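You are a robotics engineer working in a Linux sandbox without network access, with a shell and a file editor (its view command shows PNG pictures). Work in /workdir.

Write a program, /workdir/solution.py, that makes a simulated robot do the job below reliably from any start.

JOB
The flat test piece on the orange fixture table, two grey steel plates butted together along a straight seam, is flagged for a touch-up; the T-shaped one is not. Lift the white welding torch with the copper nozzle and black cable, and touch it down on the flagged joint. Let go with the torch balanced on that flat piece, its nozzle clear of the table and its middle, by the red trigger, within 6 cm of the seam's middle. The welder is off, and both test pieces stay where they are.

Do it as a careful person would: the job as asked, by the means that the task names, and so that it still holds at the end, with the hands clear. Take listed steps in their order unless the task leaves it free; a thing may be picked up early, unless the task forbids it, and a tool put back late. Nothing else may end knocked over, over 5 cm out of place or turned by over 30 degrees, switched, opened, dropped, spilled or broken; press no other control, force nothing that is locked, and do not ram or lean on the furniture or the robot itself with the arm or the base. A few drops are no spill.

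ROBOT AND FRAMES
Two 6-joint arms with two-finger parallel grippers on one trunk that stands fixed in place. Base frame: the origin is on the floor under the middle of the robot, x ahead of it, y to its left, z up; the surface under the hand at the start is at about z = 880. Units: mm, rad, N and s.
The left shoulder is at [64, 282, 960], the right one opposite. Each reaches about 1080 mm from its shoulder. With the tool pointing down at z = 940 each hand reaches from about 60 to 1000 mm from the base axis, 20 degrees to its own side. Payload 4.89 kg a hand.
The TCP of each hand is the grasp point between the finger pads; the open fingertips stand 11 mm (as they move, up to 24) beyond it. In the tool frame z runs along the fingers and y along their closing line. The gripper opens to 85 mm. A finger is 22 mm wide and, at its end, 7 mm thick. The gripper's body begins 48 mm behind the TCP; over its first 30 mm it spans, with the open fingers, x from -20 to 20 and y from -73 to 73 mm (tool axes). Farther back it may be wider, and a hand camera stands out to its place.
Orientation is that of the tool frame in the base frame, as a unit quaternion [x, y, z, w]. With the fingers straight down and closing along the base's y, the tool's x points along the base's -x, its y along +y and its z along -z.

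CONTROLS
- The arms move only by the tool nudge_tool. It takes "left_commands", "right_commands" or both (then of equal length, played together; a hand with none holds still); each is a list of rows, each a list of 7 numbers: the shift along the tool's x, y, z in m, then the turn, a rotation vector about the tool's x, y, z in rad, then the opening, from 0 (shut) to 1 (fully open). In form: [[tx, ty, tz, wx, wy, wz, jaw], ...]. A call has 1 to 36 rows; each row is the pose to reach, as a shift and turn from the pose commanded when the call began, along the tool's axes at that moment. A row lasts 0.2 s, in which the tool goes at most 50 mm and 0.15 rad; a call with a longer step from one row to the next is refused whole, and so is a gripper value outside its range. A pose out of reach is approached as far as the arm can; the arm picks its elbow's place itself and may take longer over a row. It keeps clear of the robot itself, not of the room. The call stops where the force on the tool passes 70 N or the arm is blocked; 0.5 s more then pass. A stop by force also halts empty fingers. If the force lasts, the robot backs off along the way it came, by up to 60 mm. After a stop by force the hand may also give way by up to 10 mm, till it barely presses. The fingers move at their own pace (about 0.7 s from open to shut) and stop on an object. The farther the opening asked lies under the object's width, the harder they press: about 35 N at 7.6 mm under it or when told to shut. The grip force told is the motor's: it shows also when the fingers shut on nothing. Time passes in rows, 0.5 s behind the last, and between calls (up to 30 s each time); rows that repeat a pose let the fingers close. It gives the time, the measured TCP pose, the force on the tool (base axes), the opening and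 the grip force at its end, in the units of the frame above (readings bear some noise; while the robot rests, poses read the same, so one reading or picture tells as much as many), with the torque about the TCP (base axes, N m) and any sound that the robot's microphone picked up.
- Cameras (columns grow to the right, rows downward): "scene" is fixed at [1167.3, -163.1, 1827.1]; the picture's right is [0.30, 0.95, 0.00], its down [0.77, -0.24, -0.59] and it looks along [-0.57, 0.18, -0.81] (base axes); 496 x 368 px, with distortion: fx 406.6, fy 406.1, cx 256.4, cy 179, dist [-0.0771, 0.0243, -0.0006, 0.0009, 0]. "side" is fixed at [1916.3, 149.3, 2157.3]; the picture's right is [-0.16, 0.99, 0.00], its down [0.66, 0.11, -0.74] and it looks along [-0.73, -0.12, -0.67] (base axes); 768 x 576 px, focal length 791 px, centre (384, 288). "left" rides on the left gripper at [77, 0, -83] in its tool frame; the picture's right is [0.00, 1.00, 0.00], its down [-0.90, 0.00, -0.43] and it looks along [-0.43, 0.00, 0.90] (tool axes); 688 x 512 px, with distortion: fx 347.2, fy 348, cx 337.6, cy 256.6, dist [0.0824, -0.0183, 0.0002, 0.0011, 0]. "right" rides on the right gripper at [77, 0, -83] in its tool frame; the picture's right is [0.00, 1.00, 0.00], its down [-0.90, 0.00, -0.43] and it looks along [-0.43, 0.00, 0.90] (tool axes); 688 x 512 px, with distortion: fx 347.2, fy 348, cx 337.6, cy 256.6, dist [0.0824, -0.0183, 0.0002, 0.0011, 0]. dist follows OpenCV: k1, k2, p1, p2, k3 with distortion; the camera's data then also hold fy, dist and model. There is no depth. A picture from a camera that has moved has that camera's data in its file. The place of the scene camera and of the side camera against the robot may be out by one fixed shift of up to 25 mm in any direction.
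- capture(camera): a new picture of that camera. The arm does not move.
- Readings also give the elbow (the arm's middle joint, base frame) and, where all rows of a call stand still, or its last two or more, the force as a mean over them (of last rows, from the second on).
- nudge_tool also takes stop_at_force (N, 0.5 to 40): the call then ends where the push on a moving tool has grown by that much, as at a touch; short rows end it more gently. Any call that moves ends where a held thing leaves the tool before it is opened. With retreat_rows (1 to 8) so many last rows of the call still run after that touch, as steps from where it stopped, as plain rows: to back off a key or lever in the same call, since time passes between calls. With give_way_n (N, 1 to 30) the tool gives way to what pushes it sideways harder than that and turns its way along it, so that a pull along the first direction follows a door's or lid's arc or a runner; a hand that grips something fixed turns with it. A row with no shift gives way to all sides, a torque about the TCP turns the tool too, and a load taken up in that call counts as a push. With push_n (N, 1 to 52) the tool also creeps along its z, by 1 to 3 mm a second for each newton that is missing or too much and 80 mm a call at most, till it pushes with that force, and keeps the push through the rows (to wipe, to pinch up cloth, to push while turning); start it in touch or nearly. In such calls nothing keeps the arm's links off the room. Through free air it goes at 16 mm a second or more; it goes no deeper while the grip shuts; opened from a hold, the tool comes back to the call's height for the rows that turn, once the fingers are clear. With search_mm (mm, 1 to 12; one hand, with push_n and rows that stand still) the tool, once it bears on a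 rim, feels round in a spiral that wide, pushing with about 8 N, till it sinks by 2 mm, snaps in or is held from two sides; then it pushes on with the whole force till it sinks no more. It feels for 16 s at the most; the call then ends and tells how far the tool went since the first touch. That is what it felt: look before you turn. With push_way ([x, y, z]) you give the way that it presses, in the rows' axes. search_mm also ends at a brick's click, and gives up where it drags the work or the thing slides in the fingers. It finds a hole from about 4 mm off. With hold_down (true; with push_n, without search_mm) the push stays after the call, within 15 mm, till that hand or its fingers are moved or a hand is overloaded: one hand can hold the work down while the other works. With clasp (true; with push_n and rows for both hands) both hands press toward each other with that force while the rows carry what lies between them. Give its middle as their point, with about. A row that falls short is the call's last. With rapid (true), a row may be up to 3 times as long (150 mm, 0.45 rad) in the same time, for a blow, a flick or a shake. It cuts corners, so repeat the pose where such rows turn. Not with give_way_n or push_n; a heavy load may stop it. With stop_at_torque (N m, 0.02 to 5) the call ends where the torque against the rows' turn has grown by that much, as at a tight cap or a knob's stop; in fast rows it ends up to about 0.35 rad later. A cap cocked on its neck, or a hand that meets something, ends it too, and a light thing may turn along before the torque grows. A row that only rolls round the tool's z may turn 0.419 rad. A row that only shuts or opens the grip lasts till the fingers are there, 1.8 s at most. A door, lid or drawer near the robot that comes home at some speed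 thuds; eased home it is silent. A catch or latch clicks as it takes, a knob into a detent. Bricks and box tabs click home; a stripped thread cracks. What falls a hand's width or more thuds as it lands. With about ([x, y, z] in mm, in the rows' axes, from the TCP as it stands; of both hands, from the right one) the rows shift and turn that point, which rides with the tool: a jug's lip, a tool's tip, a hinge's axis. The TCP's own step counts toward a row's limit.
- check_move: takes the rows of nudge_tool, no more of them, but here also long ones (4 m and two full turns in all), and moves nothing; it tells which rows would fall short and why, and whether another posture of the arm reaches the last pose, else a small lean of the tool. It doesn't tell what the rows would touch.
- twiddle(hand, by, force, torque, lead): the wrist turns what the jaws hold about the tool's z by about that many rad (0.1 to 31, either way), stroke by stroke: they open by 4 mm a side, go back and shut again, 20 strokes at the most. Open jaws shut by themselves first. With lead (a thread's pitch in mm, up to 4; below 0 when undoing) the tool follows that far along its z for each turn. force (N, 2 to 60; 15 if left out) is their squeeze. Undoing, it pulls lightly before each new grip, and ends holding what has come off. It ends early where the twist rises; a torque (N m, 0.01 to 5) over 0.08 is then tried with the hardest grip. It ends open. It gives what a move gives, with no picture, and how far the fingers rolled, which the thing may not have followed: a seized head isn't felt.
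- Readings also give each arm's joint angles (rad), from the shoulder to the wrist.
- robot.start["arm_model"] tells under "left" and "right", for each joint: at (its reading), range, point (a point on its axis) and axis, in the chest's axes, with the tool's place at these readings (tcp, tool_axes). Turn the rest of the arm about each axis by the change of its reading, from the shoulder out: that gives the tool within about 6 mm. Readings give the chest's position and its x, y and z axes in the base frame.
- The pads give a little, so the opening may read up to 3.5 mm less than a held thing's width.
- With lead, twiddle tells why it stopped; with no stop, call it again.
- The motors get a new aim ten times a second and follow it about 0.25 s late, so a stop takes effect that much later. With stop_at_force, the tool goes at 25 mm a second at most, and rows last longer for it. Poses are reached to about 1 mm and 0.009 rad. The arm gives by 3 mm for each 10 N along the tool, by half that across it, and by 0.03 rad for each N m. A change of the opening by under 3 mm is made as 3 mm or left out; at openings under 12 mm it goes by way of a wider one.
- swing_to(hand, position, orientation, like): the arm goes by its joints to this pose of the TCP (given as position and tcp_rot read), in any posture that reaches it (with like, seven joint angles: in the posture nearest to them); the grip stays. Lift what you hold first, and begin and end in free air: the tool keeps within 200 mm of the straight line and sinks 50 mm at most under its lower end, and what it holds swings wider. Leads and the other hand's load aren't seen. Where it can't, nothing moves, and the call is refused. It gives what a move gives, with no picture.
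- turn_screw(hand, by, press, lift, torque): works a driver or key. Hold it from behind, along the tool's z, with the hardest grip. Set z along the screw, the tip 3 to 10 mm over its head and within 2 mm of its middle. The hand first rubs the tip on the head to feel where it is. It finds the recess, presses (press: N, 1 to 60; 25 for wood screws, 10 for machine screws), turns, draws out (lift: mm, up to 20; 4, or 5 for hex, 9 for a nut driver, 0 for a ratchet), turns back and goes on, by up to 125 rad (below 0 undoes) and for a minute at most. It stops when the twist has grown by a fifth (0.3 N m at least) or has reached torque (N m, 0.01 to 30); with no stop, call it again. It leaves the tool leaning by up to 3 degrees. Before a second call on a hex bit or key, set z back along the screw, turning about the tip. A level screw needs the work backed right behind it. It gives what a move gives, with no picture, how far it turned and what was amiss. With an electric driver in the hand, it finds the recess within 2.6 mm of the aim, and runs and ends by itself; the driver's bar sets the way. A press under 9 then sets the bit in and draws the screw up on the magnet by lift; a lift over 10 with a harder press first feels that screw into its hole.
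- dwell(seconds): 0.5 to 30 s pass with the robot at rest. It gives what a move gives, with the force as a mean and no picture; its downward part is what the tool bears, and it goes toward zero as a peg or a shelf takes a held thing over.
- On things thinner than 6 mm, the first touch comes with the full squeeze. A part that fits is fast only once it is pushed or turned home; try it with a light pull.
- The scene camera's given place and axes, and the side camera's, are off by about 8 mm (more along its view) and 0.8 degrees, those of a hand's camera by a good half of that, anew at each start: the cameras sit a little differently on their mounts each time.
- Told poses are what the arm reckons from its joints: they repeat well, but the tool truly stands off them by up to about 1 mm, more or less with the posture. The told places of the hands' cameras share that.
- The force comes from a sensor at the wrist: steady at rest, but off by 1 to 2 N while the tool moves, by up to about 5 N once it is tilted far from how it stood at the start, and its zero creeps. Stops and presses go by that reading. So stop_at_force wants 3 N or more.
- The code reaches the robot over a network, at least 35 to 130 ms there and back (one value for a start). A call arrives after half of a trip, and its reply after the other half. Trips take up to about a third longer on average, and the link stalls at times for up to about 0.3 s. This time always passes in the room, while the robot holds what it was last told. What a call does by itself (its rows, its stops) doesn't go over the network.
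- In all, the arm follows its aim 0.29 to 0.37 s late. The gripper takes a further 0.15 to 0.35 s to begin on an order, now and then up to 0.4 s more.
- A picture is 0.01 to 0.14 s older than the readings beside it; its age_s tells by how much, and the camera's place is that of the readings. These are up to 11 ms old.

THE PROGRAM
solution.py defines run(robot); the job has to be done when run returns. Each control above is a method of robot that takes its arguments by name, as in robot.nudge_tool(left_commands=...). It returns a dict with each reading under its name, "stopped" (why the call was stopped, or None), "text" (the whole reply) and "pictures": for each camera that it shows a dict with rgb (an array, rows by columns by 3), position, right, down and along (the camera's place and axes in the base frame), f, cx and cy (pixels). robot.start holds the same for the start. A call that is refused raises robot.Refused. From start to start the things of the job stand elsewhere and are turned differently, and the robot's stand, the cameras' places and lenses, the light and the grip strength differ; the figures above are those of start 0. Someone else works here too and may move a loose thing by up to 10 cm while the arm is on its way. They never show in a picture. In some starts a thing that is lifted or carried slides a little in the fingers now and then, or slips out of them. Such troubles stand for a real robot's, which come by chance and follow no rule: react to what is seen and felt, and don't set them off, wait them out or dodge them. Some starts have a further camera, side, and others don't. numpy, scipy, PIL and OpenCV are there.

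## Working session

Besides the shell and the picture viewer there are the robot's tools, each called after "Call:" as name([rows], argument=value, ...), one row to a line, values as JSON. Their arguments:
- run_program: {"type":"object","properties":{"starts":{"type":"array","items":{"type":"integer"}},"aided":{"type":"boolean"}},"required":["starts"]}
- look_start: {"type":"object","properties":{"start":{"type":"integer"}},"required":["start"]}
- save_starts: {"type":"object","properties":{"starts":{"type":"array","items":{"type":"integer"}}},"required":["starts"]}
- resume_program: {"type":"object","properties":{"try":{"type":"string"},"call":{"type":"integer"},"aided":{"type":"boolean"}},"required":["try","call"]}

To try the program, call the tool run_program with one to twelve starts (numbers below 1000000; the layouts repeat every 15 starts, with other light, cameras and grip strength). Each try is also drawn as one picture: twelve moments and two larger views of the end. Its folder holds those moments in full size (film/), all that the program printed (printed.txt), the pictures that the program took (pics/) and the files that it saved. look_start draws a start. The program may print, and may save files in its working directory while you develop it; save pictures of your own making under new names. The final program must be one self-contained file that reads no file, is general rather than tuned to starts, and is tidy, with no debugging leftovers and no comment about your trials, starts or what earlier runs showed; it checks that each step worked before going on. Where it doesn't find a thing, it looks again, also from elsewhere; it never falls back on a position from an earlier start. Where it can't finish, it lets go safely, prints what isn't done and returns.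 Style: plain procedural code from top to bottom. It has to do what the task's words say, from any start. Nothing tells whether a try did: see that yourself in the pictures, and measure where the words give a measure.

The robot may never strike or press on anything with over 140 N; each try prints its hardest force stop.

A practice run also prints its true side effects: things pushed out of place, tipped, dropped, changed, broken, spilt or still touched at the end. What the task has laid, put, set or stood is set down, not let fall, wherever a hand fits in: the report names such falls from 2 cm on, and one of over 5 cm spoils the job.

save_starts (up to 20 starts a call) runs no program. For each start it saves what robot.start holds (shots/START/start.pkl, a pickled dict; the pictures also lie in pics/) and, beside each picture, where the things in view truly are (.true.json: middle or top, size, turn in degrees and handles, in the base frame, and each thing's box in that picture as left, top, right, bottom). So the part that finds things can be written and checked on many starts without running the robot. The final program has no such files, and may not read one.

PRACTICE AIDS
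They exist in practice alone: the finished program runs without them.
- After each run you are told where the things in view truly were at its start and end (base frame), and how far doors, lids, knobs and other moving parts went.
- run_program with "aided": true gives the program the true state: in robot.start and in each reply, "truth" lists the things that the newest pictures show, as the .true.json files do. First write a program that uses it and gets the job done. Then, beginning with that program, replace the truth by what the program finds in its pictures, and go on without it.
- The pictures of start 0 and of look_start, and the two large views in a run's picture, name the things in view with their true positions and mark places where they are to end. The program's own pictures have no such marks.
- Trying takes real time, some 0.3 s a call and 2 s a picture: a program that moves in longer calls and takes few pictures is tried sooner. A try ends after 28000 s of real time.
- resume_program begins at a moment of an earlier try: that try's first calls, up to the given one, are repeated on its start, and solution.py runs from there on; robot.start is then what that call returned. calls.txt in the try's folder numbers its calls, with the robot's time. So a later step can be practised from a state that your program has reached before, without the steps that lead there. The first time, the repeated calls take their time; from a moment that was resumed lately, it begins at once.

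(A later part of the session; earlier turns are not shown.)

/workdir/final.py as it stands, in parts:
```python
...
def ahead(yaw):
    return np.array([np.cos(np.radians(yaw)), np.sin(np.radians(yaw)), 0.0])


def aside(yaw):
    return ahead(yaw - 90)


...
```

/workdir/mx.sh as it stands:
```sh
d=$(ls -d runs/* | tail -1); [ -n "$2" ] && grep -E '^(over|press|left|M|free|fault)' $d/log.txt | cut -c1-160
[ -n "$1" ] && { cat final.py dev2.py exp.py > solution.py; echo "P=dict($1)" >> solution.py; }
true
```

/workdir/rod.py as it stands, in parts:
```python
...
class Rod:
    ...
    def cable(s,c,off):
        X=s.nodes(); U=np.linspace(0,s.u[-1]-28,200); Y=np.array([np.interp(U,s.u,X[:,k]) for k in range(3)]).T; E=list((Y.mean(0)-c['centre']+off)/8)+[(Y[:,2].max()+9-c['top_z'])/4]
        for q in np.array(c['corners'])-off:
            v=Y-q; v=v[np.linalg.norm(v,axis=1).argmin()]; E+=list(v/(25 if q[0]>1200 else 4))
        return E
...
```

Call:
resume_program(try="061_start124", call=37, aided=true)

```text
start 124: the program ran to its end; ended at 121 s after 25 calls; force stops 0; side effects: none; picture: runs/065_start124/film.png
truly, at the start (base frame, mm): welding torch middle [819.0, -263.0, 896.0], turned -50.0 degrees; butt joint test piece middle [398.0, -45.0, 884.0], turned -132.0 degrees; toggle clamp arm middle [580.0, -485.0, 1013.0], turned to -0.1 degrees (shut -3.0, open 78.0); steel beam workpiece middle [672.0, 165.0, 925.0], turned -90.0 degrees; clamp piston rod middle [490.0, -485.0, 968.0], slid to -0.1 (shut -4.0, open 50.0); T-joint test piece middle [445.0, 340.0, 902.0], turned -90.0 degrees; welding torch nozzle middle [784.0, -403.0, 896.0], turned -50.0 degrees; side pusher pad middle [757.0, -85.0, 930.0],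 slid to 1.0 (shut -22.0, open 3.0); welding torch trigger middle [830.0, -225.0, 896.0], slid to -0.0 (shut 0.0, open 4.0); clamp piston rod middle [840.0, -485.0, 968.0], slid to -0.1 (shut -4.0, open 50.0); side pusher pad middle [757.0, -565.0, 930.0], slid to 1.0 (shut -22.0, open 3.0); side pusher pad middle [757.0, 375.0, 930.0], slid to 1.0 (shut -22.0, open 3.0); clamp valve lever middle [259.0, -356.0, 848.0], turned to 50.0 degrees (shut -50.0, open 50.0); side pusher valve lever middle [259.0, -201.0, 848.0], turned to 50.0 degrees (shut -50.0, open 50.0); toggle clamp arm middle [930.0, -485.0, 1013.0], turned to -0.1 degrees (shut -3.0, open 78.0); end pusher valve lever middle [259.0, -549.0, 848.0], turned to -50.0 degrees (shut -50.0, open 50.0)
truly, at the end (base frame, mm): welding torch middle [394.0, -11.0, 905.0], turned -67.0 degrees; butt joint test piece middle [398.0, -45.0, 884.0], turned -132.0 degrees; welding torch trigger middle [415.0, 23.0, 904.0], slid to -0.0 (shut 0.0, open 4.0); toggle clamp arm middle [581.0, 745.0, 1013.0], turned to -0.1 degrees (shut -3.0, open 78.0); steel beam workpiece middle [672.0, 165.0, 925.0], turned -90.0 degrees; welding torch nozzle middle [318.0, -133.0, 905.0], turned -67.0 degrees; clamp piston rod middle [490.0, 745.0, 968.0], slid to -0.1 (shut -4.0, open 50.0); T-joint test piece middle [445.0, 340.0, 902.0], turned -90.0 degrees; side pusher pad middle [757.0, -85.0, 930.0], slid to 1.0 (shut -22.0, open 3.0); side pusher valve lever middle [259.0, -201.0, 848.0], turned to 50.0 degrees (shut -50.0, open 50.0); side pusher pad middle [757.0, 820.0, 930.0], slid to 1.0 (shut -22.0, open 3.0); side pusher pad middle [757.0, 375.0, 930.0], slid to 1.0 (shut -22.0, open 3.0)
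truly, parts that move: toggle clamp arm turns from -3 (shut) to 78 (open) degrees: -0.1 at the start, -0.1 to -0.1 on the way, -0.1 at the end; clamp piston rod slides from -4 (shut) to 50 (open) mm: -0.1 at the start, -0.1 to -0.1 on the way, -0.1 at the end; side pusher pad slides from -22 (shut) to 3 (open) mm: 1 at the start, 1 to 1 on the way, 1 at the end; welding torch trigger slides from 0 (shut) to 4 (open) mm: -0 at the start, -0 to -0 on the way, -0 at the end; clamp valve lever turns from -50 (shut) to 50 (open) degrees: 50 at the start, 50 to 50 on the way, 50 at the end; side pusher valve lever turns from -50 (shut) to 50 (open) degrees: 50 at the start, 50 to 50 on the way, 50 at the end; toggle clamp arm turns from -3 (shut) to 78 (open) degrees: -0.1 at the start, -0.1 to -0.1 on the way, -0.1 at the end; end pusher valve lever turns from -50 (shut) to 50 (open) degrees: -50 at the start, -50 to -50 on the way, -50 at the end
```

```bash
cd /workdir && sh mx.sh "" 1
```

```text
over   c1 t78 R 435,164,1010 w36 F 7.5,5.7,-11.0 L 856,536,1060 w26 F 3.9,-12.8,-1.1 T 434,161,992 ypr 58.1,13.3,9.2 clr 53 nz 946 s8 sag16 g28
press  c11 t93 R 452,50,923 w36 F 4.1,4.9,3.7 L 871,352,989 w17 F 16.1,10.2,21.5 T 451,47,908 ypr 67.0,2.0,8.6 clr 18 nz 906 s4 sag14 g28 d 32
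left   c20 t113 R 452,49,921 w36 F 5.1,3.0,1.4 T 452,46,907 ypr 66.6,0.9,8.1 clr 21 nz 909 s3 sag14 g27 d 32
M -0.16,-0.13,-0.58
free   c24 t121 T 459,51,904 ypr 62.6,-0.3,-0.0 clr 15 nz 905 d 37
```

```bash
cd /workdir; ls; cat mk.sh; cat mx.sh; wc -l final.py; cat final.py | sed -n 1,330p
```

```text
arms.py
conv.py
dev.py
dev2.py
dl.py
dots.py
dots2.py
exp.py
final.py
final_v1.py
final_v2.py
final_v3.py
final_v4.py
fit.py
fit2.py
fit2.txt
fit3.py
fit3.txt
giveup.py
head.py
head_old.py
inh.pkl
inhand.py
kin.py
lay.py
lib.py
log.txt
m_job.py
m_job_v1.py
m_job_v2.py
m_more.py
m_move.py
m_see.py
m_top.py
m_torch.py
map1.py
mk.sh
mos.py
mx.sh
ov.py
par.json
par3.json
pics
rc.py
rep14.py
restfit.pkl
restfit.py
rod.py
rod_old.py
rod_v1.py
rp.py
rp2.py
rs.py
runs
s2.py
s3.py
s3.txt
s4.py
s4.txt
sagtab.py
sheet.py
shots
slips.py
sm.sh
solution.py
srch.py
srch1.txt
start0
story.py
tab.py
tb.py
tp.py
tr.py
trest.py
tslide.py
tt.py
virt.py
x2.py
x_job.py
x_lift.py
x_rel.py
x_slow.py
x_way.py
cat final.py dev2.py > solution.py; [ -n "$1" ] && echo "$1" >> solution.py; python3 -c "import ast;ast.parse(open('solution.py').read())"
d=$(ls -d runs/* | tail -1); [ -n "$2" ] && grep -E '^(over|press|left|M|free|fault)' $d/log.txt | cut -c1-160
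[ -n "$1" ] && { cat final.py dev2.py exp.py > solution.py; echo "P=dict($1)" >> solution.py; }
true
605 final.py
"""Lays the welding torch on the flat test piece: the right hand carries it, the left leads its stiff cable."""
import cv2
import numpy as np
from scipy.ndimage import maximum_filter, median_filter
from scipy.spatial.transform import Rotation

# Lengths are in mm and angles in degrees, in the base frame.
UP = np.array([0.0, 0.0, 1.0])
FLAT = np.array([1.0, 1.0, 0.0])
CAMERA = np.array([77.0, 0.0, -83.0])   # a hand camera's place in the tool frame
TABLE = 880.0
PIECE = (100.0, 80.0)                   # a test piece along and across its seam
PIECE_TOP = TABLE + 8
BEAM_WIDTH, BEAM_TOP = 120.0, TABLE + 70
HANDLE_RADIUS = 16.5
CARRY = TABLE + 130                     # the torch is carried no higher than it takes to clear the fixture
GRIP_PITCH, CABLE_PITCH = 20.0, 26.0    # lean of the hands along the handle and along the cable
LEAD = 230.0                            # the left hand's place on the cable, behind its bend
MAX_SLIDE = 5.5                         # a handle that has slid farther toward the fingertips is taken anew
ATTEMPTS, FORCE_STOPS = 24, 4

# The torch in its own frame: origin in the middle of the handle, x toward the cable, y toward the
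# trigger's side. Each part is a rod: its two ends, its radius and the colour that sets it off.
LIGHT, DARK, RED, COPPER = (0, 0, 1), (-1, 0, 0), (1.5, -1.5, 0), (0.8, -1.6, 0.8)
PARTS = [((-78, 0), (-15, 0), 18.5, LIGHT), ((-5, 0), (50, 0), 17.5, LIGHT), ((62, 0), (80, 0), 13, DARK),
         ((-103, 0), (-87, 0), 15, DARK), ((-170, 0), (-128, 0), 9, LIGHT), ((-204, 18), (-200, 15), 13, DARK),
         ((-244, 53), (-214, 28), 11, COPPER), ((-64, 27), (-27, 27), 4.5, RED)]
# Where along the handle one colour gives way to the next: place, colour, side on which it lies.
BORDERS = [(-83, LIGHT, 1), (58, LIGHT, -1), (-107, DARK, 1)]
TIP, MIDDLE, SEAT = (-259, 65, 0), (-85, 30, 0), (-75, 0, -HANDLE_RADIUS)
UNDERSIDES = [(-250, 57, -12), (-202, 16, -13), (80, 0, -13)]   # of the nozzle, its ring and the tail
CLEARANCES = (0, 5.5, 0)    # their least heights over the table; the ring is a little up even when the nozzle touches
SCREWS, SCREW_WIDTH = np.array([(-63.0, 0, 15), (33.0, 0, 15)]), 5.8

now = {}                                                # the robot's latest readings
unloaded = {'left': np.zeros(3), 'right': np.zeros(3)}  # what each wrist read before its fingers shut
gripped_at = np.zeros(2)                                # the right hand's place on the handle as it was gripped


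# ---------------------------------------------------------------- frames and motion

def ahead(yaw):
    return np.array([np.cos(np.radians(yaw)), np.sin(np.radians(yaw)), 0.0])


def aside(yaw):
    return ahead(yaw - 90)


def tool(yaw, pitch=0.0, roll=0.0):
    """Fingers down, closing across yaw; pitch swings their tips along yaw, roll to its right."""
    return Rotation.from_euler('ZXY', [yaw, -roll, 180 - pitch], degrees=True).as_matrix()


def pose(hand):
    return np.array(now[hand + '_position']), Rotation.from_quat(now[hand + '_tcp_rot']).as_matrix()


def hand_yaw(hand):
    closing = pose(hand)[1][:, 1]
    return np.degrees(np.arctan2(-closing[0], closing[1]))


def load(hand):
    return np.array(now[hand + '_contact_force']) - unloaded[hand]


def holds(hand):
    return now[hand + '_gripper_width'] > 10 and now[hand + '_finger_force'] > 5


def travel(robot, step=20.0, stop_at_force=None, **ways):
    """Each hand is given (waypoints, opening) and goes through its waypoints in step with the other."""
    legs = {hand: [pose(hand)] + list(points) for hand, (points, _) in ways.items()}
    track = {hand: [] for hand in ways}
    first_hand = next(iter(ways))
    for i in range(len(legs[first_hand]) - 1):
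        shift = {hand: leg[i + 1][0] - leg[i][0] for hand, leg in legs.items()}
        turn = {hand: Rotation.from_matrix(leg[i][1].T @ leg[i + 1][1]) for hand, leg in legs.items()}
        count = 1 + int(max(max(np.linalg.norm(shift[h]), 330 * turn[h].magnitude()) for h in ways) / step)
        for hand, leg in legs.items():
            track[hand] += [(leg[i][0] + u * shift[hand], leg[i][1] @ (turn[hand] ** u).as_matrix())
                            for u in np.arange(1, count + 1) / count]
    options = {'stop_at_force': stop_at_force} if stop_at_force else {}
    for first in range(0, len(track[first_hand]), 33):
        for hand, (_, opening) in ways.items():
            origin, axes = pose(hand)
            rows = [[*(axes.T @ (p - origin) / 1000), *Rotation.from_matrix(axes.T @ r).as_rotvec(), opening]
                    for p, r in track[hand][first:first + 33]]
            options[hand + '_commands'] = np.array(rows + rows[-1:] * 2).tolist()
        now.update(robot.nudge_tool(**options))
        if now['stopped']:
            raise RuntimeError('a move was ' + now['stopped'])
    for hand, (points, opening) in ways.items():
        if np.linalg.norm(pose(hand)[0] - points[-1][0]) > 25:
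            raise RuntimeError(f'the {hand} hand fell short of its aim')
        if opening == 0 and not holds(hand):
            raise RuntimeError(f'the {hand} hand has lost its hold')


def shift_hand(robot, hand, shift, opening):
    position, axes = pose(hand)
    travel(robot, **{hand: ([(position + shift, axes)], opening)})


def set_jaws(robot, hand, opening):
    """Opens or shuts the fingers where they are and tells the width they come to."""
    now.update(robot.nudge_tool(**{hand + '_commands': [[0, 0, 0, 0, 0, 0, opening]] * 6}))
    return now[hand + '_gripper_width']


def grip(robot, hand, position, axes, widths):
    """Comes in along the fingers and shuts them; lets go again unless they stop between the two widths."""
    travel(robot, step=40, **{hand: ([(position - 60 * axes[:, 2], axes)], 0.72)})
    try:
        travel(robot, stop_at_force=20, **{hand: ([(position, axes)], 0.72)})
    except RuntimeError:
        # A touch just short of the aim is a fingertip on the support: ease off and grip from there.
        if np.linalg.norm(pose(hand)[0] - position) > 16:
            raise
        shift_hand(robot, hand, -4 * axes[:, 2], 0.72)
    unloaded[hand] = np.array(now[hand + '_contact_force'])
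    if widths[0] < set_jaws(robot, hand, 0) < widths[1]:
        return True
    release(robot, hand)
    return False


def release(robot, hand):
    """Opens the hand gently and draws it up off what it held."""
    set_jaws(robot, hand, 0.52)
    set_jaws(robot, hand, 0.7)
    shift_hand(robot, hand, max(60, TABLE + 170 - pose(hand)[0][2]) * UP, 0.7)


def snap(robot, hand):
    now.update(robot.capture(camera=hand))
    return now['pictures'][hand]


def look(robot, hand, eye, axes):
    """Brings the empty hand's camera to eye and takes a picture."""
    travel(robot, step=40, **{hand: ([(eye - axes @ CAMERA, axes)], 1)})
    return snap(robot, hand)


# ---------------------------------------------------------------- reading pictures

def sample(picture, points):
    """Logarithm of the colour at which the picture shows each point; NaN out of view or behind a finger."""
    if 'log' not in picture:
        picture['log'] = np.log(cv2.GaussianBlur(picture['rgb'].astype('f4'), (0, 0), 0.7) + 12)
        v, u = np.indices(picture['rgb'].shape[:2])
        picture['log'][(v > picture['cy'] + 45) & (abs(u - picture['cx']) > 95)] = np.nan
    ray = points - picture['position']
    depth = np.maximum(ray @ picture['along'], 1e-3)
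    x, y = (np.clip(ray @ picture[axis] / depth, -1.4, 1.4) for axis in ('right', 'down'))
    k1, k2, p1, p2, k3 = picture.get('dist', np.zeros(5))
    r2 = x * x + y * y
    gain = 1 + r2 * (k1 + r2 * (k2 + r2 * k3))
    u = (x * gain + 2 * p1 * x * y + p2 * (r2 + 2 * x * x)) * picture['f'] + picture['cx']
    v = (y * gain + p1 * (r2 + 2 * y * y) + 2 * p2 * x * y) * picture.get('fy', picture['f']) + picture['cy']
    u, v = (c.astype('f4').reshape(-1, c.shape[-1]) for c in (u, v))
    colours = cv2.remap(picture['log'], u, v, cv2.INTER_LINEAR, borderValue=(np.nan,) * 3)
    return colours.reshape(points.shape)


def plane(xs, ys, z):
    return np.stack(np.broadcast_arrays(xs[:, None], ys[None, :], float(z)), axis=-1)


def greyness(picture, points):
    """1 on bare steel, 0 on the orange table, a half where the picture doesn't tell."""
    colours = sample(picture, points)
    return np.nan_to_num(np.clip((colours[..., 2] - colours[..., 0] + 0.9) / 0.5, 0, 1), nan=0.5)


def beam_edge_in(picture):
    """The x at which the nearer beam begins, from a picture taken beyond it; None where it doesn't show."""
    xs, ys = picture['position'][0] + np.arange(-320, -40, 2.0), picture['position'][1] + np.arange(30, 180, 3.0)
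    steel = np.quantile(greyness(picture, plane(xs, ys, BEAM_TOP)), 0.3, axis=1)
    rise = np.array([steel[i:i + 15].mean() - steel[i - 20:i].mean() for i in range(20, len(xs) - 15)])
    return xs[20 + rise.argmax()] - 4 if rise.max() > 0.6 else None


def plates_in(picture):
    """The test pieces in the picture, the flattest first: middle and flatness (above 0 for a butt joint)."""
    xs, ys = picture['position'][0] + np.arange(-220, 330, 2.0), picture['position'][1] + np.arange(-400, 400, 2.0)
    grey = greyness(picture, plane(xs, ys, PIECE_TOP))
    patch = plane(np.arange(-80, 81, 2.0), np.arange(-80, 81, 2.0), 0)
    yaws, fits = np.arange(0, 180, 3), []
    for yaw in yaws:
        outside = np.maximum(abs(patch @ ahead(yaw)) - PIECE[0] / 2, abs(patch @ aside(yaw)) - PIECE[1] / 2)
        plate, rim = (outside < 0) & (outside > -12), (outside >= 0) & (outside < 12)
        fits.append(cv2.filter2D(grey, -1, plate / plate.sum() - rim / rim.sum()))
    fit = np.max(fits, axis=0)
    found = []
    for i, j in np.argwhere((fit == maximum_filter(fit, 41)) & (fit > 0.45)):
        middle, yaw = np.array([xs[i], ys[j], PIECE_TOP]), yaws[np.argmax([f[i, j] for f in fits])]
        across = plane(np.arange(-35, 36.0), np.arange(-32, 33.0), 0) @ np.array([ahead(yaw), aside(yaw), UP])
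        profile = np.median(np.nan_to_num(sample(picture, middle + across)[..., 1]), axis=0)
        # A butt joint is an even face with one thin dark line; an upright plate shades a broad band.
        face = median_filter(profile, 11)
        found.append((middle, (face - profile)[26:39].max() - np.ptp(face)))
    return sorted(found, key=lambda plate: -plate[1])


def plate_near(picture, place, distance):
    return next((plate for plate in plates_in(picture) if np.linalg.norm(plate[0] - place) < distance), None)


def torch_axes(poses):
    """A torch pose is x, y, z, yaw, pitch (nozzle down) and roll (trigger up)."""
    return Rotation.from_euler('ZYX', poses[..., 3:] * [1, -1, 1], degrees=True).as_matrix()


def on_torch(torch, points):
    return torch[:3] + np.array(points) @ torch_axes(torch).T


def torch_match(pictures, poses, gap, spacing):
    """How well the torch's outline at each pose is borne out, by colours gap mm to either side of it."""
    centres, directions, radii, colours = [], [], [], []
    for start, end, radius, colour in PARTS:
        start, end = np.array([*start, 0.0]), np.array([*end, 0.0])
        length = np.linalg.norm(end - start)
        count = 1 + int(length / spacing)
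        centres += [start + (end - start) * (i + 0.5) / count for i in range(count)]
        directions += [(end - start) / length] * count
        radii += [radius] * count
        colours += [colour] * count
    places, border_colours, sides = map(np.array, zip(*BORDERS))
    centres += [(place, 0, 0) for place in places]
    directions += [(1, 0, 0)] * len(places)
    axes = torch_axes(poses).transpose(0, 2, 1)
    centres, directions = poses[:, None, :3] + np.array(centres) @ axes, np.array(directions) @ axes
    radii, n = np.array(radii)[:, None], len(radii)
    weights = np.tile([1.0] * n + [n / 12] * len(places), 2)
    total = 0
    for picture in pictures:
        normal = np.cross(directions, centres - picture['position'])
        normal /= np.linalg.norm(normal, axis=-1, keepdims=True)
        front = np.cross(directions, normal)
        steps = []
        for side in (-1, 1):
            inner = sample(picture, centres[:, :n] + side * normal[:, :n] * np.maximum(radii - gap, 0))
            outer = sample(picture, centres[:, :n] + side * normal[:, :n] * (radii + gap))
            steps.append(((inner - outer) * colours).sum(-1))
            face = centres[:, n:] + 13 * front[:, n:] + 5 * side * normal[:, n:]
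            reach = directions[:, n:] * sides[:, None] * gap
            steps.append(((sample(picture, face + reach) - sample(picture, face - reach)) * border_colours).sum(-1))
        total = total + np.nan_to_num(np.tanh(1.5 * np.concatenate(steps, axis=1))) @ weights / weights.sum()
    return total / len(pictures)


def fit_torch(pictures, guess, spread):
    """Narrows a cloud of poses around the guess down to the best match; gives that pose and its match."""
    rng = np.random.default_rng(0)
    mean, cover = np.array(guess, float), np.diag(np.square(spread))
    for gap in np.geomspace(7, 1.5, 16):
        poses = rng.multivariate_normal(mean, cover, 400)
        best = poses[np.argsort(torch_match(pictures, poses, gap, 7))[-40:]]
        cover = 0.35 * cover + 0.65 * (best - mean).T @ (best - mean) / len(best)
        mean = best.mean(axis=0)
    return mean, torch_match(pictures, mean[None], 3, 7)[0]


def torch_in(pictures):
    """The torch's pose from a search around the light spots of the pictures, and its match."""
    spots = []
    for z in TABLE + np.array([20, 55, 90]):
        grid = plane(np.arange(300, 1150, 3.0), np.arange(-500, 550, 3.0), z)
        blue = [np.nan_to_num(sample(picture, grid)[..., 2], nan=4) for picture in pictures]
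        light = np.mean([cv2.blur(b, (9, 9)) - cv2.blur(b, (31, 31)) for b in blue], axis=0)[::3, ::3]
        spots += list(grid[::3, ::3][light >= np.sort(light, axis=None)[-250]])
    poses = np.array([[*spot, yaw, 0, 0] for spot in spots for yaw in range(-40, 160, 5)])
    match = np.concatenate([torch_match(pictures, part, 8, 25) for part in np.array_split(poses, 10)])
    fits = []
    for _ in range(4):
        guess = poses[match.argmax()]
        fits.append(fit_torch(pictures, guess, [8, 8, 14, 3, 4, 8]))
        match[np.linalg.norm(poses[:, :2] - guess[:2], axis=1) < 40] = -1
    return max(fits, key=lambda fit: fit[1])


def screw_in(picture, patch):
    """The points of a patch with 0.2 mm spacing that a dark screw head covers; none where no head shows."""
    light = np.exp(np.nan_to_num(sample(picture, patch)[..., 1]))
    soft = cv2.blur(light, (11, 11))
    ring = np.min([np.roll(soft, (28 * ahead(a)[:2]).round().astype(int), (0, 1)) for a in range(0, 360, 30)], axis=0)
    spot = np.pad((ring - soft)[28:-28, 28:-28], 28)
    peak = np.unravel_index(spot.argmax(), spot.shape)
    blobs = cv2.connectedComponents((light < soft[peak] + spot[peak] / 2).astype('u1'))[1]
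    return patch[(blobs == blobs[peak]) & (spot[peak] > 30)]


def cable_in(pictures, xs, ys, zs):
    """Follows a dark round cable along x through the given box: its points, and how clearly they show."""
    clear = np.zeros((len(xs), len(ys), len(zs)))
    for picture in pictures:
        for k, z in enumerate(zs):
            colours = sample(picture, plane(xs, ys, z))
            tint = 1 - np.exp(-np.ptp(colours, axis=-1))
            shade = colours.max(axis=-1) + 1.5 * tint
            flank = np.minimum(np.roll(shade, 7, axis=1), np.roll(shade, -7, axis=1))
            core = np.mean([np.roll(shade, i, axis=1) for i in range(-3, 4)], axis=0)
            clear[..., k] += np.nan_to_num(np.tanh(flank - core) - 0.5 * np.clip(tint - 0.15, 0, 0.3))
    best = [clear[0]]
    for layer in clear[1:]:
        best.append(layer + np.maximum(maximum_filter(best[-1], (5, 1)), maximum_filter(best[-1], (5, 3)) - 0.15))
    js, ks = np.indices(clear[0].shape)
    j, k = np.unravel_index(best[-1].argmax(), js.shape)
    points, seen = [], []
    for i in reversed(range(len(xs))):
        near = np.where((abs(js - j) <= 2) & (abs(ks - k) <= 1), best[i] - 0.15 * (ks != k), -np.inf)
        j, k = np.unravel_index(near.argmax(), js.shape)
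        points.append((xs[i], ys[j], zs[k]))
        seen.append(clear[i, j, k])
    return np.array(points), np.mean(seen)


# ---------------------------------------------------------------- finding things

def find_beam(robot):
    for eye in ((830, -430, 1220), (830, -250, 1220), (740, -330, 1230)):
        edge = beam_edge_in(look(robot, 'right', eye, tool(85)))
        if edge is not None:
            return edge
    raise RuntimeError('the beam was not found')
```

```bash
cd /workdir; sed -n 330,610p final.py; echo -----; cat dev2.py; echo ----; cat exp.py
```

```text
def find_piece(robot):
    """Middle of the flat piece's seam. Close looks from opposite sides cancel the camera's own offset."""
    for eye in ((430, 110, 1280), (540, 260, 1280), (400, -20, 1300), (420, 420, 1300)):
        for place, _ in plates_in(look(robot, 'left', eye, tool(0, -10))):
            close = [plate_near(look(robot, 'left', place + [-40, 0, 290] - 70 * ahead(yaw), tool(yaw)), place, 40)
                     for yaw in (85, -85)]
            if all(close) and close[0][1] + close[1][1] > 0:
                return (close[0][0] + close[1][0]) / 2
    raise RuntimeError('the flat test piece was not found')


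def piece_again(robot, piece):
    """Looks past the held torch to see whether the piece was moved meanwhile; gives its place."""
    for dx, dy in ((-40, 260), (40, 330)):
        eye = (piece[0] + dx, max(piece[1] + dy / 2, pose('right')[0][1] + dy), 1280)
        plate = plate_near(look(robot, 'left', eye, tool(0, -5)), piece, 130)
        if plate and np.linalg.norm(plate[0] - piece) < 20:
            break
        if plate and plate[1] > -0.05:
            return plate[0]
    return piece


def find_torch(robot, last_held):
    """The torch's pose, from pairs of views along the table; first those near where it was last held, if it was."""
    stations = [(765, -400), (620, -250), (480, -250), (520, -20), (700, -100), (560, 150)]
    if last_held is not None:
        stations.sort(key=lambda station: np.linalg.norm(last_held[:2] - [0, 200] - station))
    for x, y in stations:
        torch, match = torch_in([look(robot, 'right', (x + dx, y - dx / 2, 1225), tool(85)) for dx in (65, -65)])
        if match > 0.33:
            return torch
    raise RuntimeError('the torch was not found')


# ---------------------------------------------------------------- taking up torch and cable

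def carrying(position, yaw, pitch=-3.5):
    """The right hand's pose with the handle at position, pitched against the nozzle's droop.
    Far out, the wrist leans back to stay in reach."""
    stretch = np.hypot(position[0] - 60, position[1] + 420) + 0.25 * (position[2] - TABLE)
    return position, tool(yaw, GRIP_PITCH + pitch, np.clip((stretch - 925) / 4, 0, 12))


def to_bend(yaw):
    """From the handle to the set bend in the cable, which a resting torch has on top of a beam."""
    return 340 * ahead(yaw) + 58 * aside(yaw)


def place_on_handle(robot):
    """How far toward the cable and above the axis the right hand has the handle; NaN where its screws don't show.
    The camera's own offset is in this, so only changes count."""
    picture = snap(robot, 'right')
    position, axes = pose('right')
    axes = axes @ tool(0, GRIP_PITCH - 8).T
    patches = [screw - 14 * UP + plane(np.arange(-span, span, 0.2), np.arange(-18, 18, 0.2), 0)
               for screw, span in zip(SCREWS, (28, 55))]
    heads = [screw_in(picture, position + patch @ axes.T) for patch in patches]
    if not all(100 < len(head) < 3000 for head in heads):
        return np.full(2, np.nan)
    # The front head's width gives its distance; the rear one lies on its line of sight, a known way behind it.
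    front, sight = (head.mean(axis=0) - picture['position'] for head in heads)
    front, sight = front * SCREW_WIDTH / (4 * np.std(heads[0] @ axes[:, 1])), sight / np.linalg.norm(sight)
    apart = np.linalg.norm(SCREWS[1] - SCREWS[0])
    rear = sight * (front @ sight + np.sqrt(apart ** 2 - front @ front + (front @ sight) ** 2))
    along, hand = (rear - front) / apart, position - picture['position'] - front
    return SCREWS[0, ::2] + [hand @ along, hand @ np.cross(along, axes[:, 1])]


def slide(robot):
    """How far the right hand's place on the handle has moved, toward the cable and upward, since it was gripped."""
    return np.nan_to_num(place_on_handle(robot) - gripped_at)


def pick_up(robot, torch, edge):
    """Takes the torch by its handle, behind the trigger, after a last look from close by, and lifts it."""
    yaw = torch[3]
    eye = torch[:3] - 150 * ahead(yaw) - 30 * aside(yaw) + 200 * UP
    picture = look(robot, 'right', eye, carrying(eye + 60 * aside(yaw), yaw, -15)[1])
    torch, match = fit_torch([picture], torch, [12, 12, 0, 4, 0, 4])
    if match < 0.4:
        raise RuntimeError('the torch is no longer where it was seen')
    # Gripped with a sideways lean, the torch turns its bent neck upward when the hand comes upright.
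    yaw, lean = torch[3], (GRIP_PITCH + torch[4], 10)
    place = torch[:3] + 2 * ahead(yaw) + 8 * UP
    if not grip(robot, 'right', place, tool(yaw, *lean), (30, 44)):
        raise RuntimeError('the fingers missed the handle')
    gripped_at[:] = place_on_handle(robot)
    # The nozzle droops as the handle rises: bring it away from the beam, so that it can't hook under it.
    tip = on_torch(torch, TIP)
    if torch[0] > edge + BEAM_WIDTH and tip[2] < BEAM_TOP - 10:
        away = np.clip(edge + BEAM_WIDTH + 38 - tip[0], 0, 45)
        yaw, place = yaw + away / 7, place + [away / 3, 0, 0]
    above = np.array([place[0] - 10, place[1], max(CARRY, place[2] + 40)])
    travel(robot, right=([(place + rise * UP, tool(yaw, *lean)) for rise in (10, 45)] + [carrying(above, yaw)], 0))


def bear_down(robot):
    """Lowers the right hand till what lies under the torch carries it, and a little more."""
    for _ in range(40):
        missing = 6 - load('right')[2]
        if missing < 2.5:
            return
        shift_hand(robot, 'right', -min(0.4 * missing, 6) * UP, 0)
    raise RuntimeError('the torch met nothing to rest on')


def set_aside(robot, edge):
    """Lays the torch across the nearer beam, where it can be taken anew, and lets go."""
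    position, axes = pose('right')
    travel(robot, right=([(position * FLAT + CARRY * UP, axes), carrying(np.array([edge + 70, 35, CARRY]), 33)], 0))
    bear_down(robot)
    release(robot, 'right')


def draw_back(robot, edge):
    """Turns the torch into line with its cable, then pulls the cable in over the beams to the left hand's reach."""
    (start, axes), start_yaw = pose('right'), hand_yaw('right')
    bend = start + to_bend(start_yaw)
    end = np.array([min(edge - 252, 410), np.clip(bend[1] - 210, 40, 60), TABLE + 110])
    turned = np.array([bend[0] + 25, end[1] + to_bend(29)[1], 0])
    # Straight up first: swung from low down, a drooping nozzle would sweep the valve levers at the table's edge.
    way = [(start + max(0, CARRY - start[2]) * UP, axes)]
    for u in np.arange(1, 6) / 5:
        yaw = start_yaw + (33 - start_yaw) * u
        way.append(carrying((bend + (turned - bend) * u - to_bend(yaw)) * FLAT + CARRY * UP, yaw))
    travel(robot, right=(way, 0))
    if way[-1][0][0] > edge and slide(robot)[1] > MAX_SLIDE:
        set_aside(robot, edge)
        raise RuntimeError('the torch slid in the fingers')
    travel(robot, right=([carrying((way[-1][0] + end) / 2 * FLAT + CARRY * UP, 30), carrying(end, 29, 0)], 0))


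def take_cable(robot):
    """The left hand grips the cable LEAD mm behind its bend."""
    x, y, _ = pose('right')[0] + to_bend(hand_yaw('right')) + [LEAD, 0, 0]
    pictures = []
    for sideways in ((110, 0), (220,), (330, -60)):
        pictures += [look(robot, 'left', (x - 215, y + dy, TABLE + 300), tool(0, CABLE_PITCH)) for dy in sideways]
        points, clear = cable_in(pictures, np.arange(x - 120, x + 41, 4.0), np.arange(y - 130, y + 330, 2.0),
                                 TABLE + np.arange(70, 210, 3.0))
        near = points[abs(points[:, 0] - x) <= 30]
        slope, place = np.polyfit(near[:, 0] - x, near, 1)
        axes = tool(np.degrees(np.arctan(slope[1])), CABLE_PITCH)
        if clear > 0.75 and grip(robot, 'left', place + 2 * UP, axes, (12, 26)):
            return
    raise RuntimeError('the cable was not caught')


# ---------------------------------------------------------------- laying the torch down

def resting_place(piece, edge):
    """The handle's place and yaw that put the torch's weight over the piece and the cable's bend on the beam."""
    side = min(13, edge - 69 - piece[0])
    yaw = np.degrees(np.arccos(np.clip((edge - 13 - piece[0] - side) / 355, 0, 0.7))) + 7
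    # Far to the right, the cable's pull turns the torch back as it is let go: lay it more along the beam there.
    yaw += np.clip((60 - piece[1]) / 100, 0, 1) * (85 - yaw) / 4.5
    return piece + 75 * ahead(yaw) + side * aside(yaw), yaw


def swing_over(robot, handle, yaw):
    """Both hands swing torch and cable across, a little past their places. Then the left feeds the cable back
    and low over the beam, where it lies slack instead of arching up and tipping the torch on to its nozzle."""
    leftward = np.clip((handle[1] - 130) / 210, 0, 1)
    over = np.array([handle[0] - 10 - 30 * leftward, min(handle[1] + 120 - 30 * leftward, 420), CARRY])
    cable_yaw = 32 - 24 * leftward
    start, start_yaw, lead_yaw = pose('right')[0], hand_yaw('right'), hand_yaw('left')
    lead_from, lead_to = pose('left')[0] - start - to_bend(start_yaw), 0.97 * LEAD * ahead(cable_yaw) + 50 * UP
    right, left = [], []
    for u in np.arange(1, 7) / 6:
        share = np.array([u, u, min(1, 2.5 * u)])
        place, turn = start + (over - start) * share, start_yaw + (yaw - 9 - start_yaw) * u
        right.append((place, tool(turn, GRIP_PITCH)))
        left.append((place + to_bend(turn) + lead_from + (lead_to - lead_from) * share,
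                     tool(lead_yaw + (cable_yaw + 13 - lead_yaw) * u, CABLE_PITCH + 5 * u)))
    travel(robot, right=(right, 0), left=(left, 0))
    place, axes = handle + (2 + np.clip(slide(robot)[0], -20, 20)) * ahead(yaw) + 48 * UP, tool(yaw, GRIP_PITCH)
    lead = (handle + to_bend(yaw) + 1.04 * LEAD * ahead(3)) * FLAT + (BEAM_TOP + 27) * UP
    lead_axes = tool(3, CABLE_PITCH - 9, 17 * leftward - 12)
    travel(robot, right=([(place + 20 * UP, axes)], 0), left=([(lead + 25 * UP, lead_axes)], 0))
    travel(robot, step=8, right=([(place, axes)], 0), left=([(lead, lead_axes)], 0))


def let_cable_go(robot):
    """Follows the cable's sideways pull till it is slack, so that it doesn't spring, lets go and moves aside."""
    yaw = hand_yaw('left')
    at_cable = holds('left') or pose('left')[0][2] < TABLE + 200 or load('left')[2] < -3
    if holds('left'):
        for _ in range(4):
            pull = load('left') @ ahead(yaw) * ahead(yaw)
            sideways = load('left') - pull
            if np.linalg.norm(sideways) < 2:
                break
            shift_hand(robot, 'left', np.clip(5 * sideways, -20, 20) + 0.5 * pull, 0)
        set_jaws(robot, 'left', 0.52)
    if at_cable:
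        set_jaws(robot, 'left', 1)
        above = pose('left')[0] * FLAT + (TABLE + 230) * UP
        # The cable can catch behind a finger pad: tip the hand to shed it, till its weight is no longer felt.
        for roll in (25, 50, -40):
            travel(robot, left=([(above, tool(yaw, CABLE_PITCH, lean)) for lean in (roll, 20)], 1))
            if load('left')[2] > -3:
                break
        else:
            raise RuntimeError('the cable hangs on the left hand')
    travel(robot, step=40, left=([(np.array([600, 620, 1200]), tool(0))], 1))


def check_rest(robot, piece):
    """Looks at the torch just let go: where the piece is now, and what is wrong with the way it lies, or None."""
    handle, yaw = pose('right')[0] * FLAT, hand_yaw('right')
    eye = handle - 100 * ahead(yaw) + (TABLE + 245) * UP
    pictures = [look(robot, 'right', eye - back * aside(yaw), tool(yaw - 90)) for back in (30, 130)]
    torch, match = fit_torch(pictures, [*handle[:2], PIECE_TOP + HANDLE_RADIUS, yaw, 0, 0], [12, 12, 5, 5, 2, 6])
    plate = plate_near(pictures[0], piece, 120) or plate_near(pictures[1], piece, 120)
    if match < 0.3 or plate is None:
        return piece, 'the torch is not seen on the flat piece'
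    middle, seat = on_torch(torch, [MIDDLE, SEAT])
    if np.linalg.norm((middle - plate[0])[:2]) > 52 or np.linalg.norm((seat - plate[0])[:2]) > 38:
        return plate[0], 'the torch lies too far from the seam'
    if any(on_torch(torch, UNDERSIDES)[:, 2] - seat[2] + PIECE_TOP - TABLE < CLEARANCES):
        return piece, 'the torch touches the table'
    return piece, None


def withdraw_right(robot):
    """Takes the empty right hand up and, to stay in reach, a little back."""
    position, axes = pose('right')
    rise = max(0, TABLE + 230 - position[2])
    travel(robot, right=([(position + rise / 3 * UP, axes), (position + [-rise / 2, 0, rise], axes)], 0.7))


def run(robot):
    now.update(robot.start)
    edge = piece = last_held = height_error = None
    faults = []
    while len(faults) < ATTEMPTS and sum('force' in fault for fault in faults) < FORCE_STOPS:
        try:
            if edge is None:
                edge = find_beam(robot)
            if piece is None:
                piece = find_piece(robot)
            let_cable_go(robot)
            if not holds('right'):
                withdraw_right(robot)
                torch = find_torch(robot, last_held)
                if height_error is None:
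                    # At first the torch lies on the table, which tells how far the camera's heights are out.
                    height_error = np.clip(torch[2] - TABLE - HANDLE_RADIUS, -20, 20)
                torch[2] -= height_error
                pick_up(robot, torch, edge)
            draw_back(robot, edge)
            piece = piece_again(robot, piece)
            take_cable(robot)
            swing_over(robot, *resting_place(piece, edge))
            bear_down(robot)
            let_cable_go(robot)
            release(robot, 'right')
            piece, fault = check_rest(robot, piece)
            if fault is None:
                withdraw_right(robot)
                return
        except (RuntimeError, robot.Refused) as trouble:
            fault = str(trouble)
        faults.append(fault)
        last_held = pose('right')[0]
    print('Not done: the torch is not resting on the flat piece as asked, since', faults[-1])
    try:
        let_cable_go(robot)
        if holds('right'):
            set_aside(robot, edge)
        withdraw_right(robot)
    except (RuntimeError, robot.Refused) as trouble:
        print('Not done: the hands are not clear, since', trouble)
-----


# ---- development wrapper
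import pickle as _pk
LOG=open('log.txt','w'); REC=[]; TR={}
def log(*a): print(*a,file=LOG,flush=True)
def _f(v,n=0): return ','.join(f'{x:.{n}f}' for x in np.atleast_1d(v))
def note(*a): log(*[_f(x,2 if np.abs(x).max()<2 else 0) if isinstance(x,(np.ndarray,list,float,np.floating)) else x for x in a])
def true_torch(T):
    if not all('welding torch'+k in T for k in ('',' nozzle',' trigger')): return None
    t=T['welding torch']; H=np.array(t['handles'][0],float); N=np.array(T['welding torch nozzle']['centre'],float); g=T['welding torch trigger']
    A=np.array([[-228,40,0],[-85.5,29.6,0],[0,-300,0.]]); Bv=np.array([N-H,np.array(t['centre'])-H,300*np.array(g['axis'])*np.sign(np.array(g['axis'])@aside(t['yaw']+130))])
    Q=Rotation.align_vectors(Bv,A,weights=[1,.01,1])[0].as_matrix(); a=Q[:,0]; l=-Q[:,1]
    return dict(H=H,Q=Q,N=N,mid=np.array(t['centre'],float),ypr=np.degrees([np.arctan2(a[1],a[0]),np.arcsin(a[2]),-np.arcsin(l[2])]),clr=(H-252*a-57*l)[2]-890)
class Spy:
    def __init__(s,r): s.r=r; s.start=r.start; s.Refused=r.Refused; s.n=0; s.see(r.start)
    def see(s,r):
        T={t['name']:t for t in r.get('truth',[])}; TR.update(T); return T
    def __getattr__(s,k):
        def f(**a):
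            r=getattr(s.r,k)(**a); s.n+=1
            e=dict(n=s.n,call=k,args=a,r={q:v for q,v in r.items() if q not in ('pictures','truth')})
            if k=='capture': e['T']=s.see(r); e['torch']=true_torch(e['T'])
            REC.append(e); _pk.dump(REC,open('rec.pkl','wb'))
            return r
        return f
def mark(robot,tag,cam='scene'):
    s=f'{tag:6s} c{robot.n} t{now["time_s"]:.0f}'
    for h in ('right','left'):
        if now[h+'_gripper_width']<55: s+=f' {h[0].upper()} {_f(pose(h)[0])} w{now[h+"_gripper_width"]:.0f} F {_f(now[h+"_contact_force"],1)}'
    if 'truth' in robot.start and cam:
        robot.capture(camera=cam); REC[-1]['tag']=tag+'_'; t=REC[-1]['torch']
        if t:
            s+=f" T {_f(t['H'])} ypr {_f(t['ypr'],1)} clr {t['clr']:.0f} nz {t['N'][2]:.0f}"
            if now['right_gripper_width']<50: d=t['Q'].T@(pose('right')[0]-t['H']); s+=f" s{d[0]:.0f} sag{d[2]:.0f} g{now['right_finger_force']:.0f}"
            if t['H'][2]<915 and t['H'][0]<680: s+=f" d {np.linalg.norm(t['mid']-TR['butt joint test piece']['centre']-[0,0,7]):.0f}"
    log(s)
def wrap(name,before=None,after=None):
    g=globals()[name]
    def f(*a,**k):
        if before: before(*a)
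        try: r=g(*a,**k)
        except Exception as e:
            if not hasattr(e,'told'): e.told=1; note('fault',name,str(e)[:70],pose('right')[0],pose('left')[0])
            raise
        if after: return after(r,*a) or r
        return r
    globals()[name]=f
FITS=[]; N0=[]; FSL=[0]
def _slide(r,b):
    note('slide',_f(r,1))
    if FSL[0]>0: FSL[0]-=1; r[1]=20
wrap('fit_torch',after=lambda r,*a:FITS.append(r))
wrap('find_beam',after=lambda r,*a:note('edge',r)); wrap('find_piece',after=lambda r,*a:note('found',r)); wrap('piece_again',after=lambda r,*a:note('again',r))
wrap('torch_in',after=lambda r,*a:note('torch',*r)); wrap('find_torch'); wrap('pick_up',after=lambda r,*a:note('close',*FITS[-1]))
wrap('cable_in',after=lambda r,*a:note('cable',r[0][10],r[1]))
wrap('draw_back',after=lambda r,b,*a:mark(b,'stage')); wrap('take_cable',after=lambda r,b:mark(b,'grip',None)); wrap('slide',before=lambda b:mark(b,'over' if holds('left') else 'mid'),after=_slide); wrap('place_on_handle',after=lambda r,b:note('seat',_f(r,1))); wrap('set_aside',after=lambda r,b,*a:mark(b,'aside'))
wrap('swing_over'); wrap('bear_down',after=lambda r,b:mark(b,'press')); wrap('let_cable_go',before=lambda b:N0.append(b.n),after=lambda r,b:b.n-N0[-1]>1 and note('letgo',N0[-1],[ ] if 0 else ' '.join(f"{e['r']['left_position'][2]:.0f}/{e['r']['left_gripper_width']:.0f}/{e['r']['left_contact_force'][2]:.1f}" for e in REC[N0[-1]:]))); wrap('withdraw_right'); wrap('release')
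FORCE=[0]
def _rest(r,*a):
    t,m=FITS[-1]; note('rest',t,m,'clr',on_torch(t,UNDERSIDES)[:,2]-on_torch(t,SEAT)[2]+8,r[1])
    if FORCE[0]>0: FORCE[0]-=1; return r[0],'forced'
wrap('check_rest',before=lambda b,*a:mark(b,'free'),after=_rest)
_run=run
def run(robot): _run(Spy(robot))
----

def swing_x(robot, handle, yaw, P):
    leftward = np.clip((handle[1] - 130) / 210, 0, 1)
    over = np.array([handle[0] - 10 - 30 * leftward - P.get('pull',0), min(handle[1] + 120 - 30 * leftward, 420) + P.get('oy',0), CARRY])
    cable_yaw = 32 - 24 * leftward + P.get('ocy',0)
    start, start_yaw, lead_yaw = pose('right')[0], hand_yaw('right'), hand_yaw('left')
    lead_from, lead_to = pose('left')[0] - start - to_bend(start_yaw), 0.97 * LEAD * ahead(cable_yaw) + 50 * UP
    right, left = [], []
    for u in np.arange(1, 7) / 6:
        share = np.array([u, u, min(1, 2.5 * u)])
        place, turn = start + (over - start) * share, start_yaw + (yaw - 9 + P.get('oyaw',0) - start_yaw) * u
        right.append((place, tool(turn, GRIP_PITCH)))
        left.append((place + to_bend(turn) + lead_from + (lead_to - lead_from) * share,
                     tool(lead_yaw + (cable_yaw + 13 - lead_yaw) * u, CABLE_PITCH + 5 * u)))
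    travel(robot, right=(right, 0), left=(left, 0))
    mark(robot,'over')
    place, axes = handle + 6 * ahead(yaw) + 48 * UP, tool(yaw, GRIP_PITCH)
    d=P.get('dir',3)
    lead = (handle + to_bend(yaw) + P.get('len',1.04) * LEAD * ahead(d)) * FLAT + (BEAM_TOP + P.get('z',27)) * UP
    lead_axes = tool(d, CABLE_PITCH - 9, 17 * leftward - 12)
    travel(robot, right=([(place + 20 * UP, axes)], 0), left=([(lead + 25 * UP, lead_axes)], 0))
    travel(robot, step=8, right=([(place, axes)], 0), left=([(lead, lead_axes)], 0))
def run(robot):
    robot=Spy(robot); now.update(robot.start); unloaded['left']=np.array(now['left_contact_force'])
    TR['butt joint test piece']={'centre':np.array([398,-45,884.])}
    piece=np.array([398,-45,888.]); yaw=P['yaw']
    swing_x(robot, piece + P.get('al',75) * ahead(yaw) + P.get('side',13) * aside(yaw), yaw, P)
    bear_down(robot); let_cable_go(robot); mark(robot,'left'); note('M',now['right_moment']); release(robot,'right'); mark(robot,'free')
```

```bash
cd /workdir; cp final.py final_v5.py; python3 - <<'E'
s=open('final.py').read()
old='''    # Far to the right, the cable's pull turns the torch back as it is let go: lay it more along the beam there.
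    yaw += np.clip((60 - piece[1]) / 100, 0, 1) * (85 - yaw) / 4.5
    return piece + 75 * ahead(yaw) + side * aside(yaw), yaw
'''
new='''    # Far to the right, the cable's pull turns the torch back as it is let go, the nozzle toward the valve levers:
    # lay it more along the beam there, and nearer to the cable.
    allowance = np.clip((60 - piece[1]) / 100, 0, 1) * max(85 - yaw, 0)
    yaw += allowance / 5
    return piece + (75 + 1.1 * allowance) * ahead(yaw) + side * aside(yaw), yaw
'''
assert old in s
open('final.py','w').write(s.replace(old,new))
E
awk 'length>120' final.py; sh mk.sh
```

```text
(no output)
```

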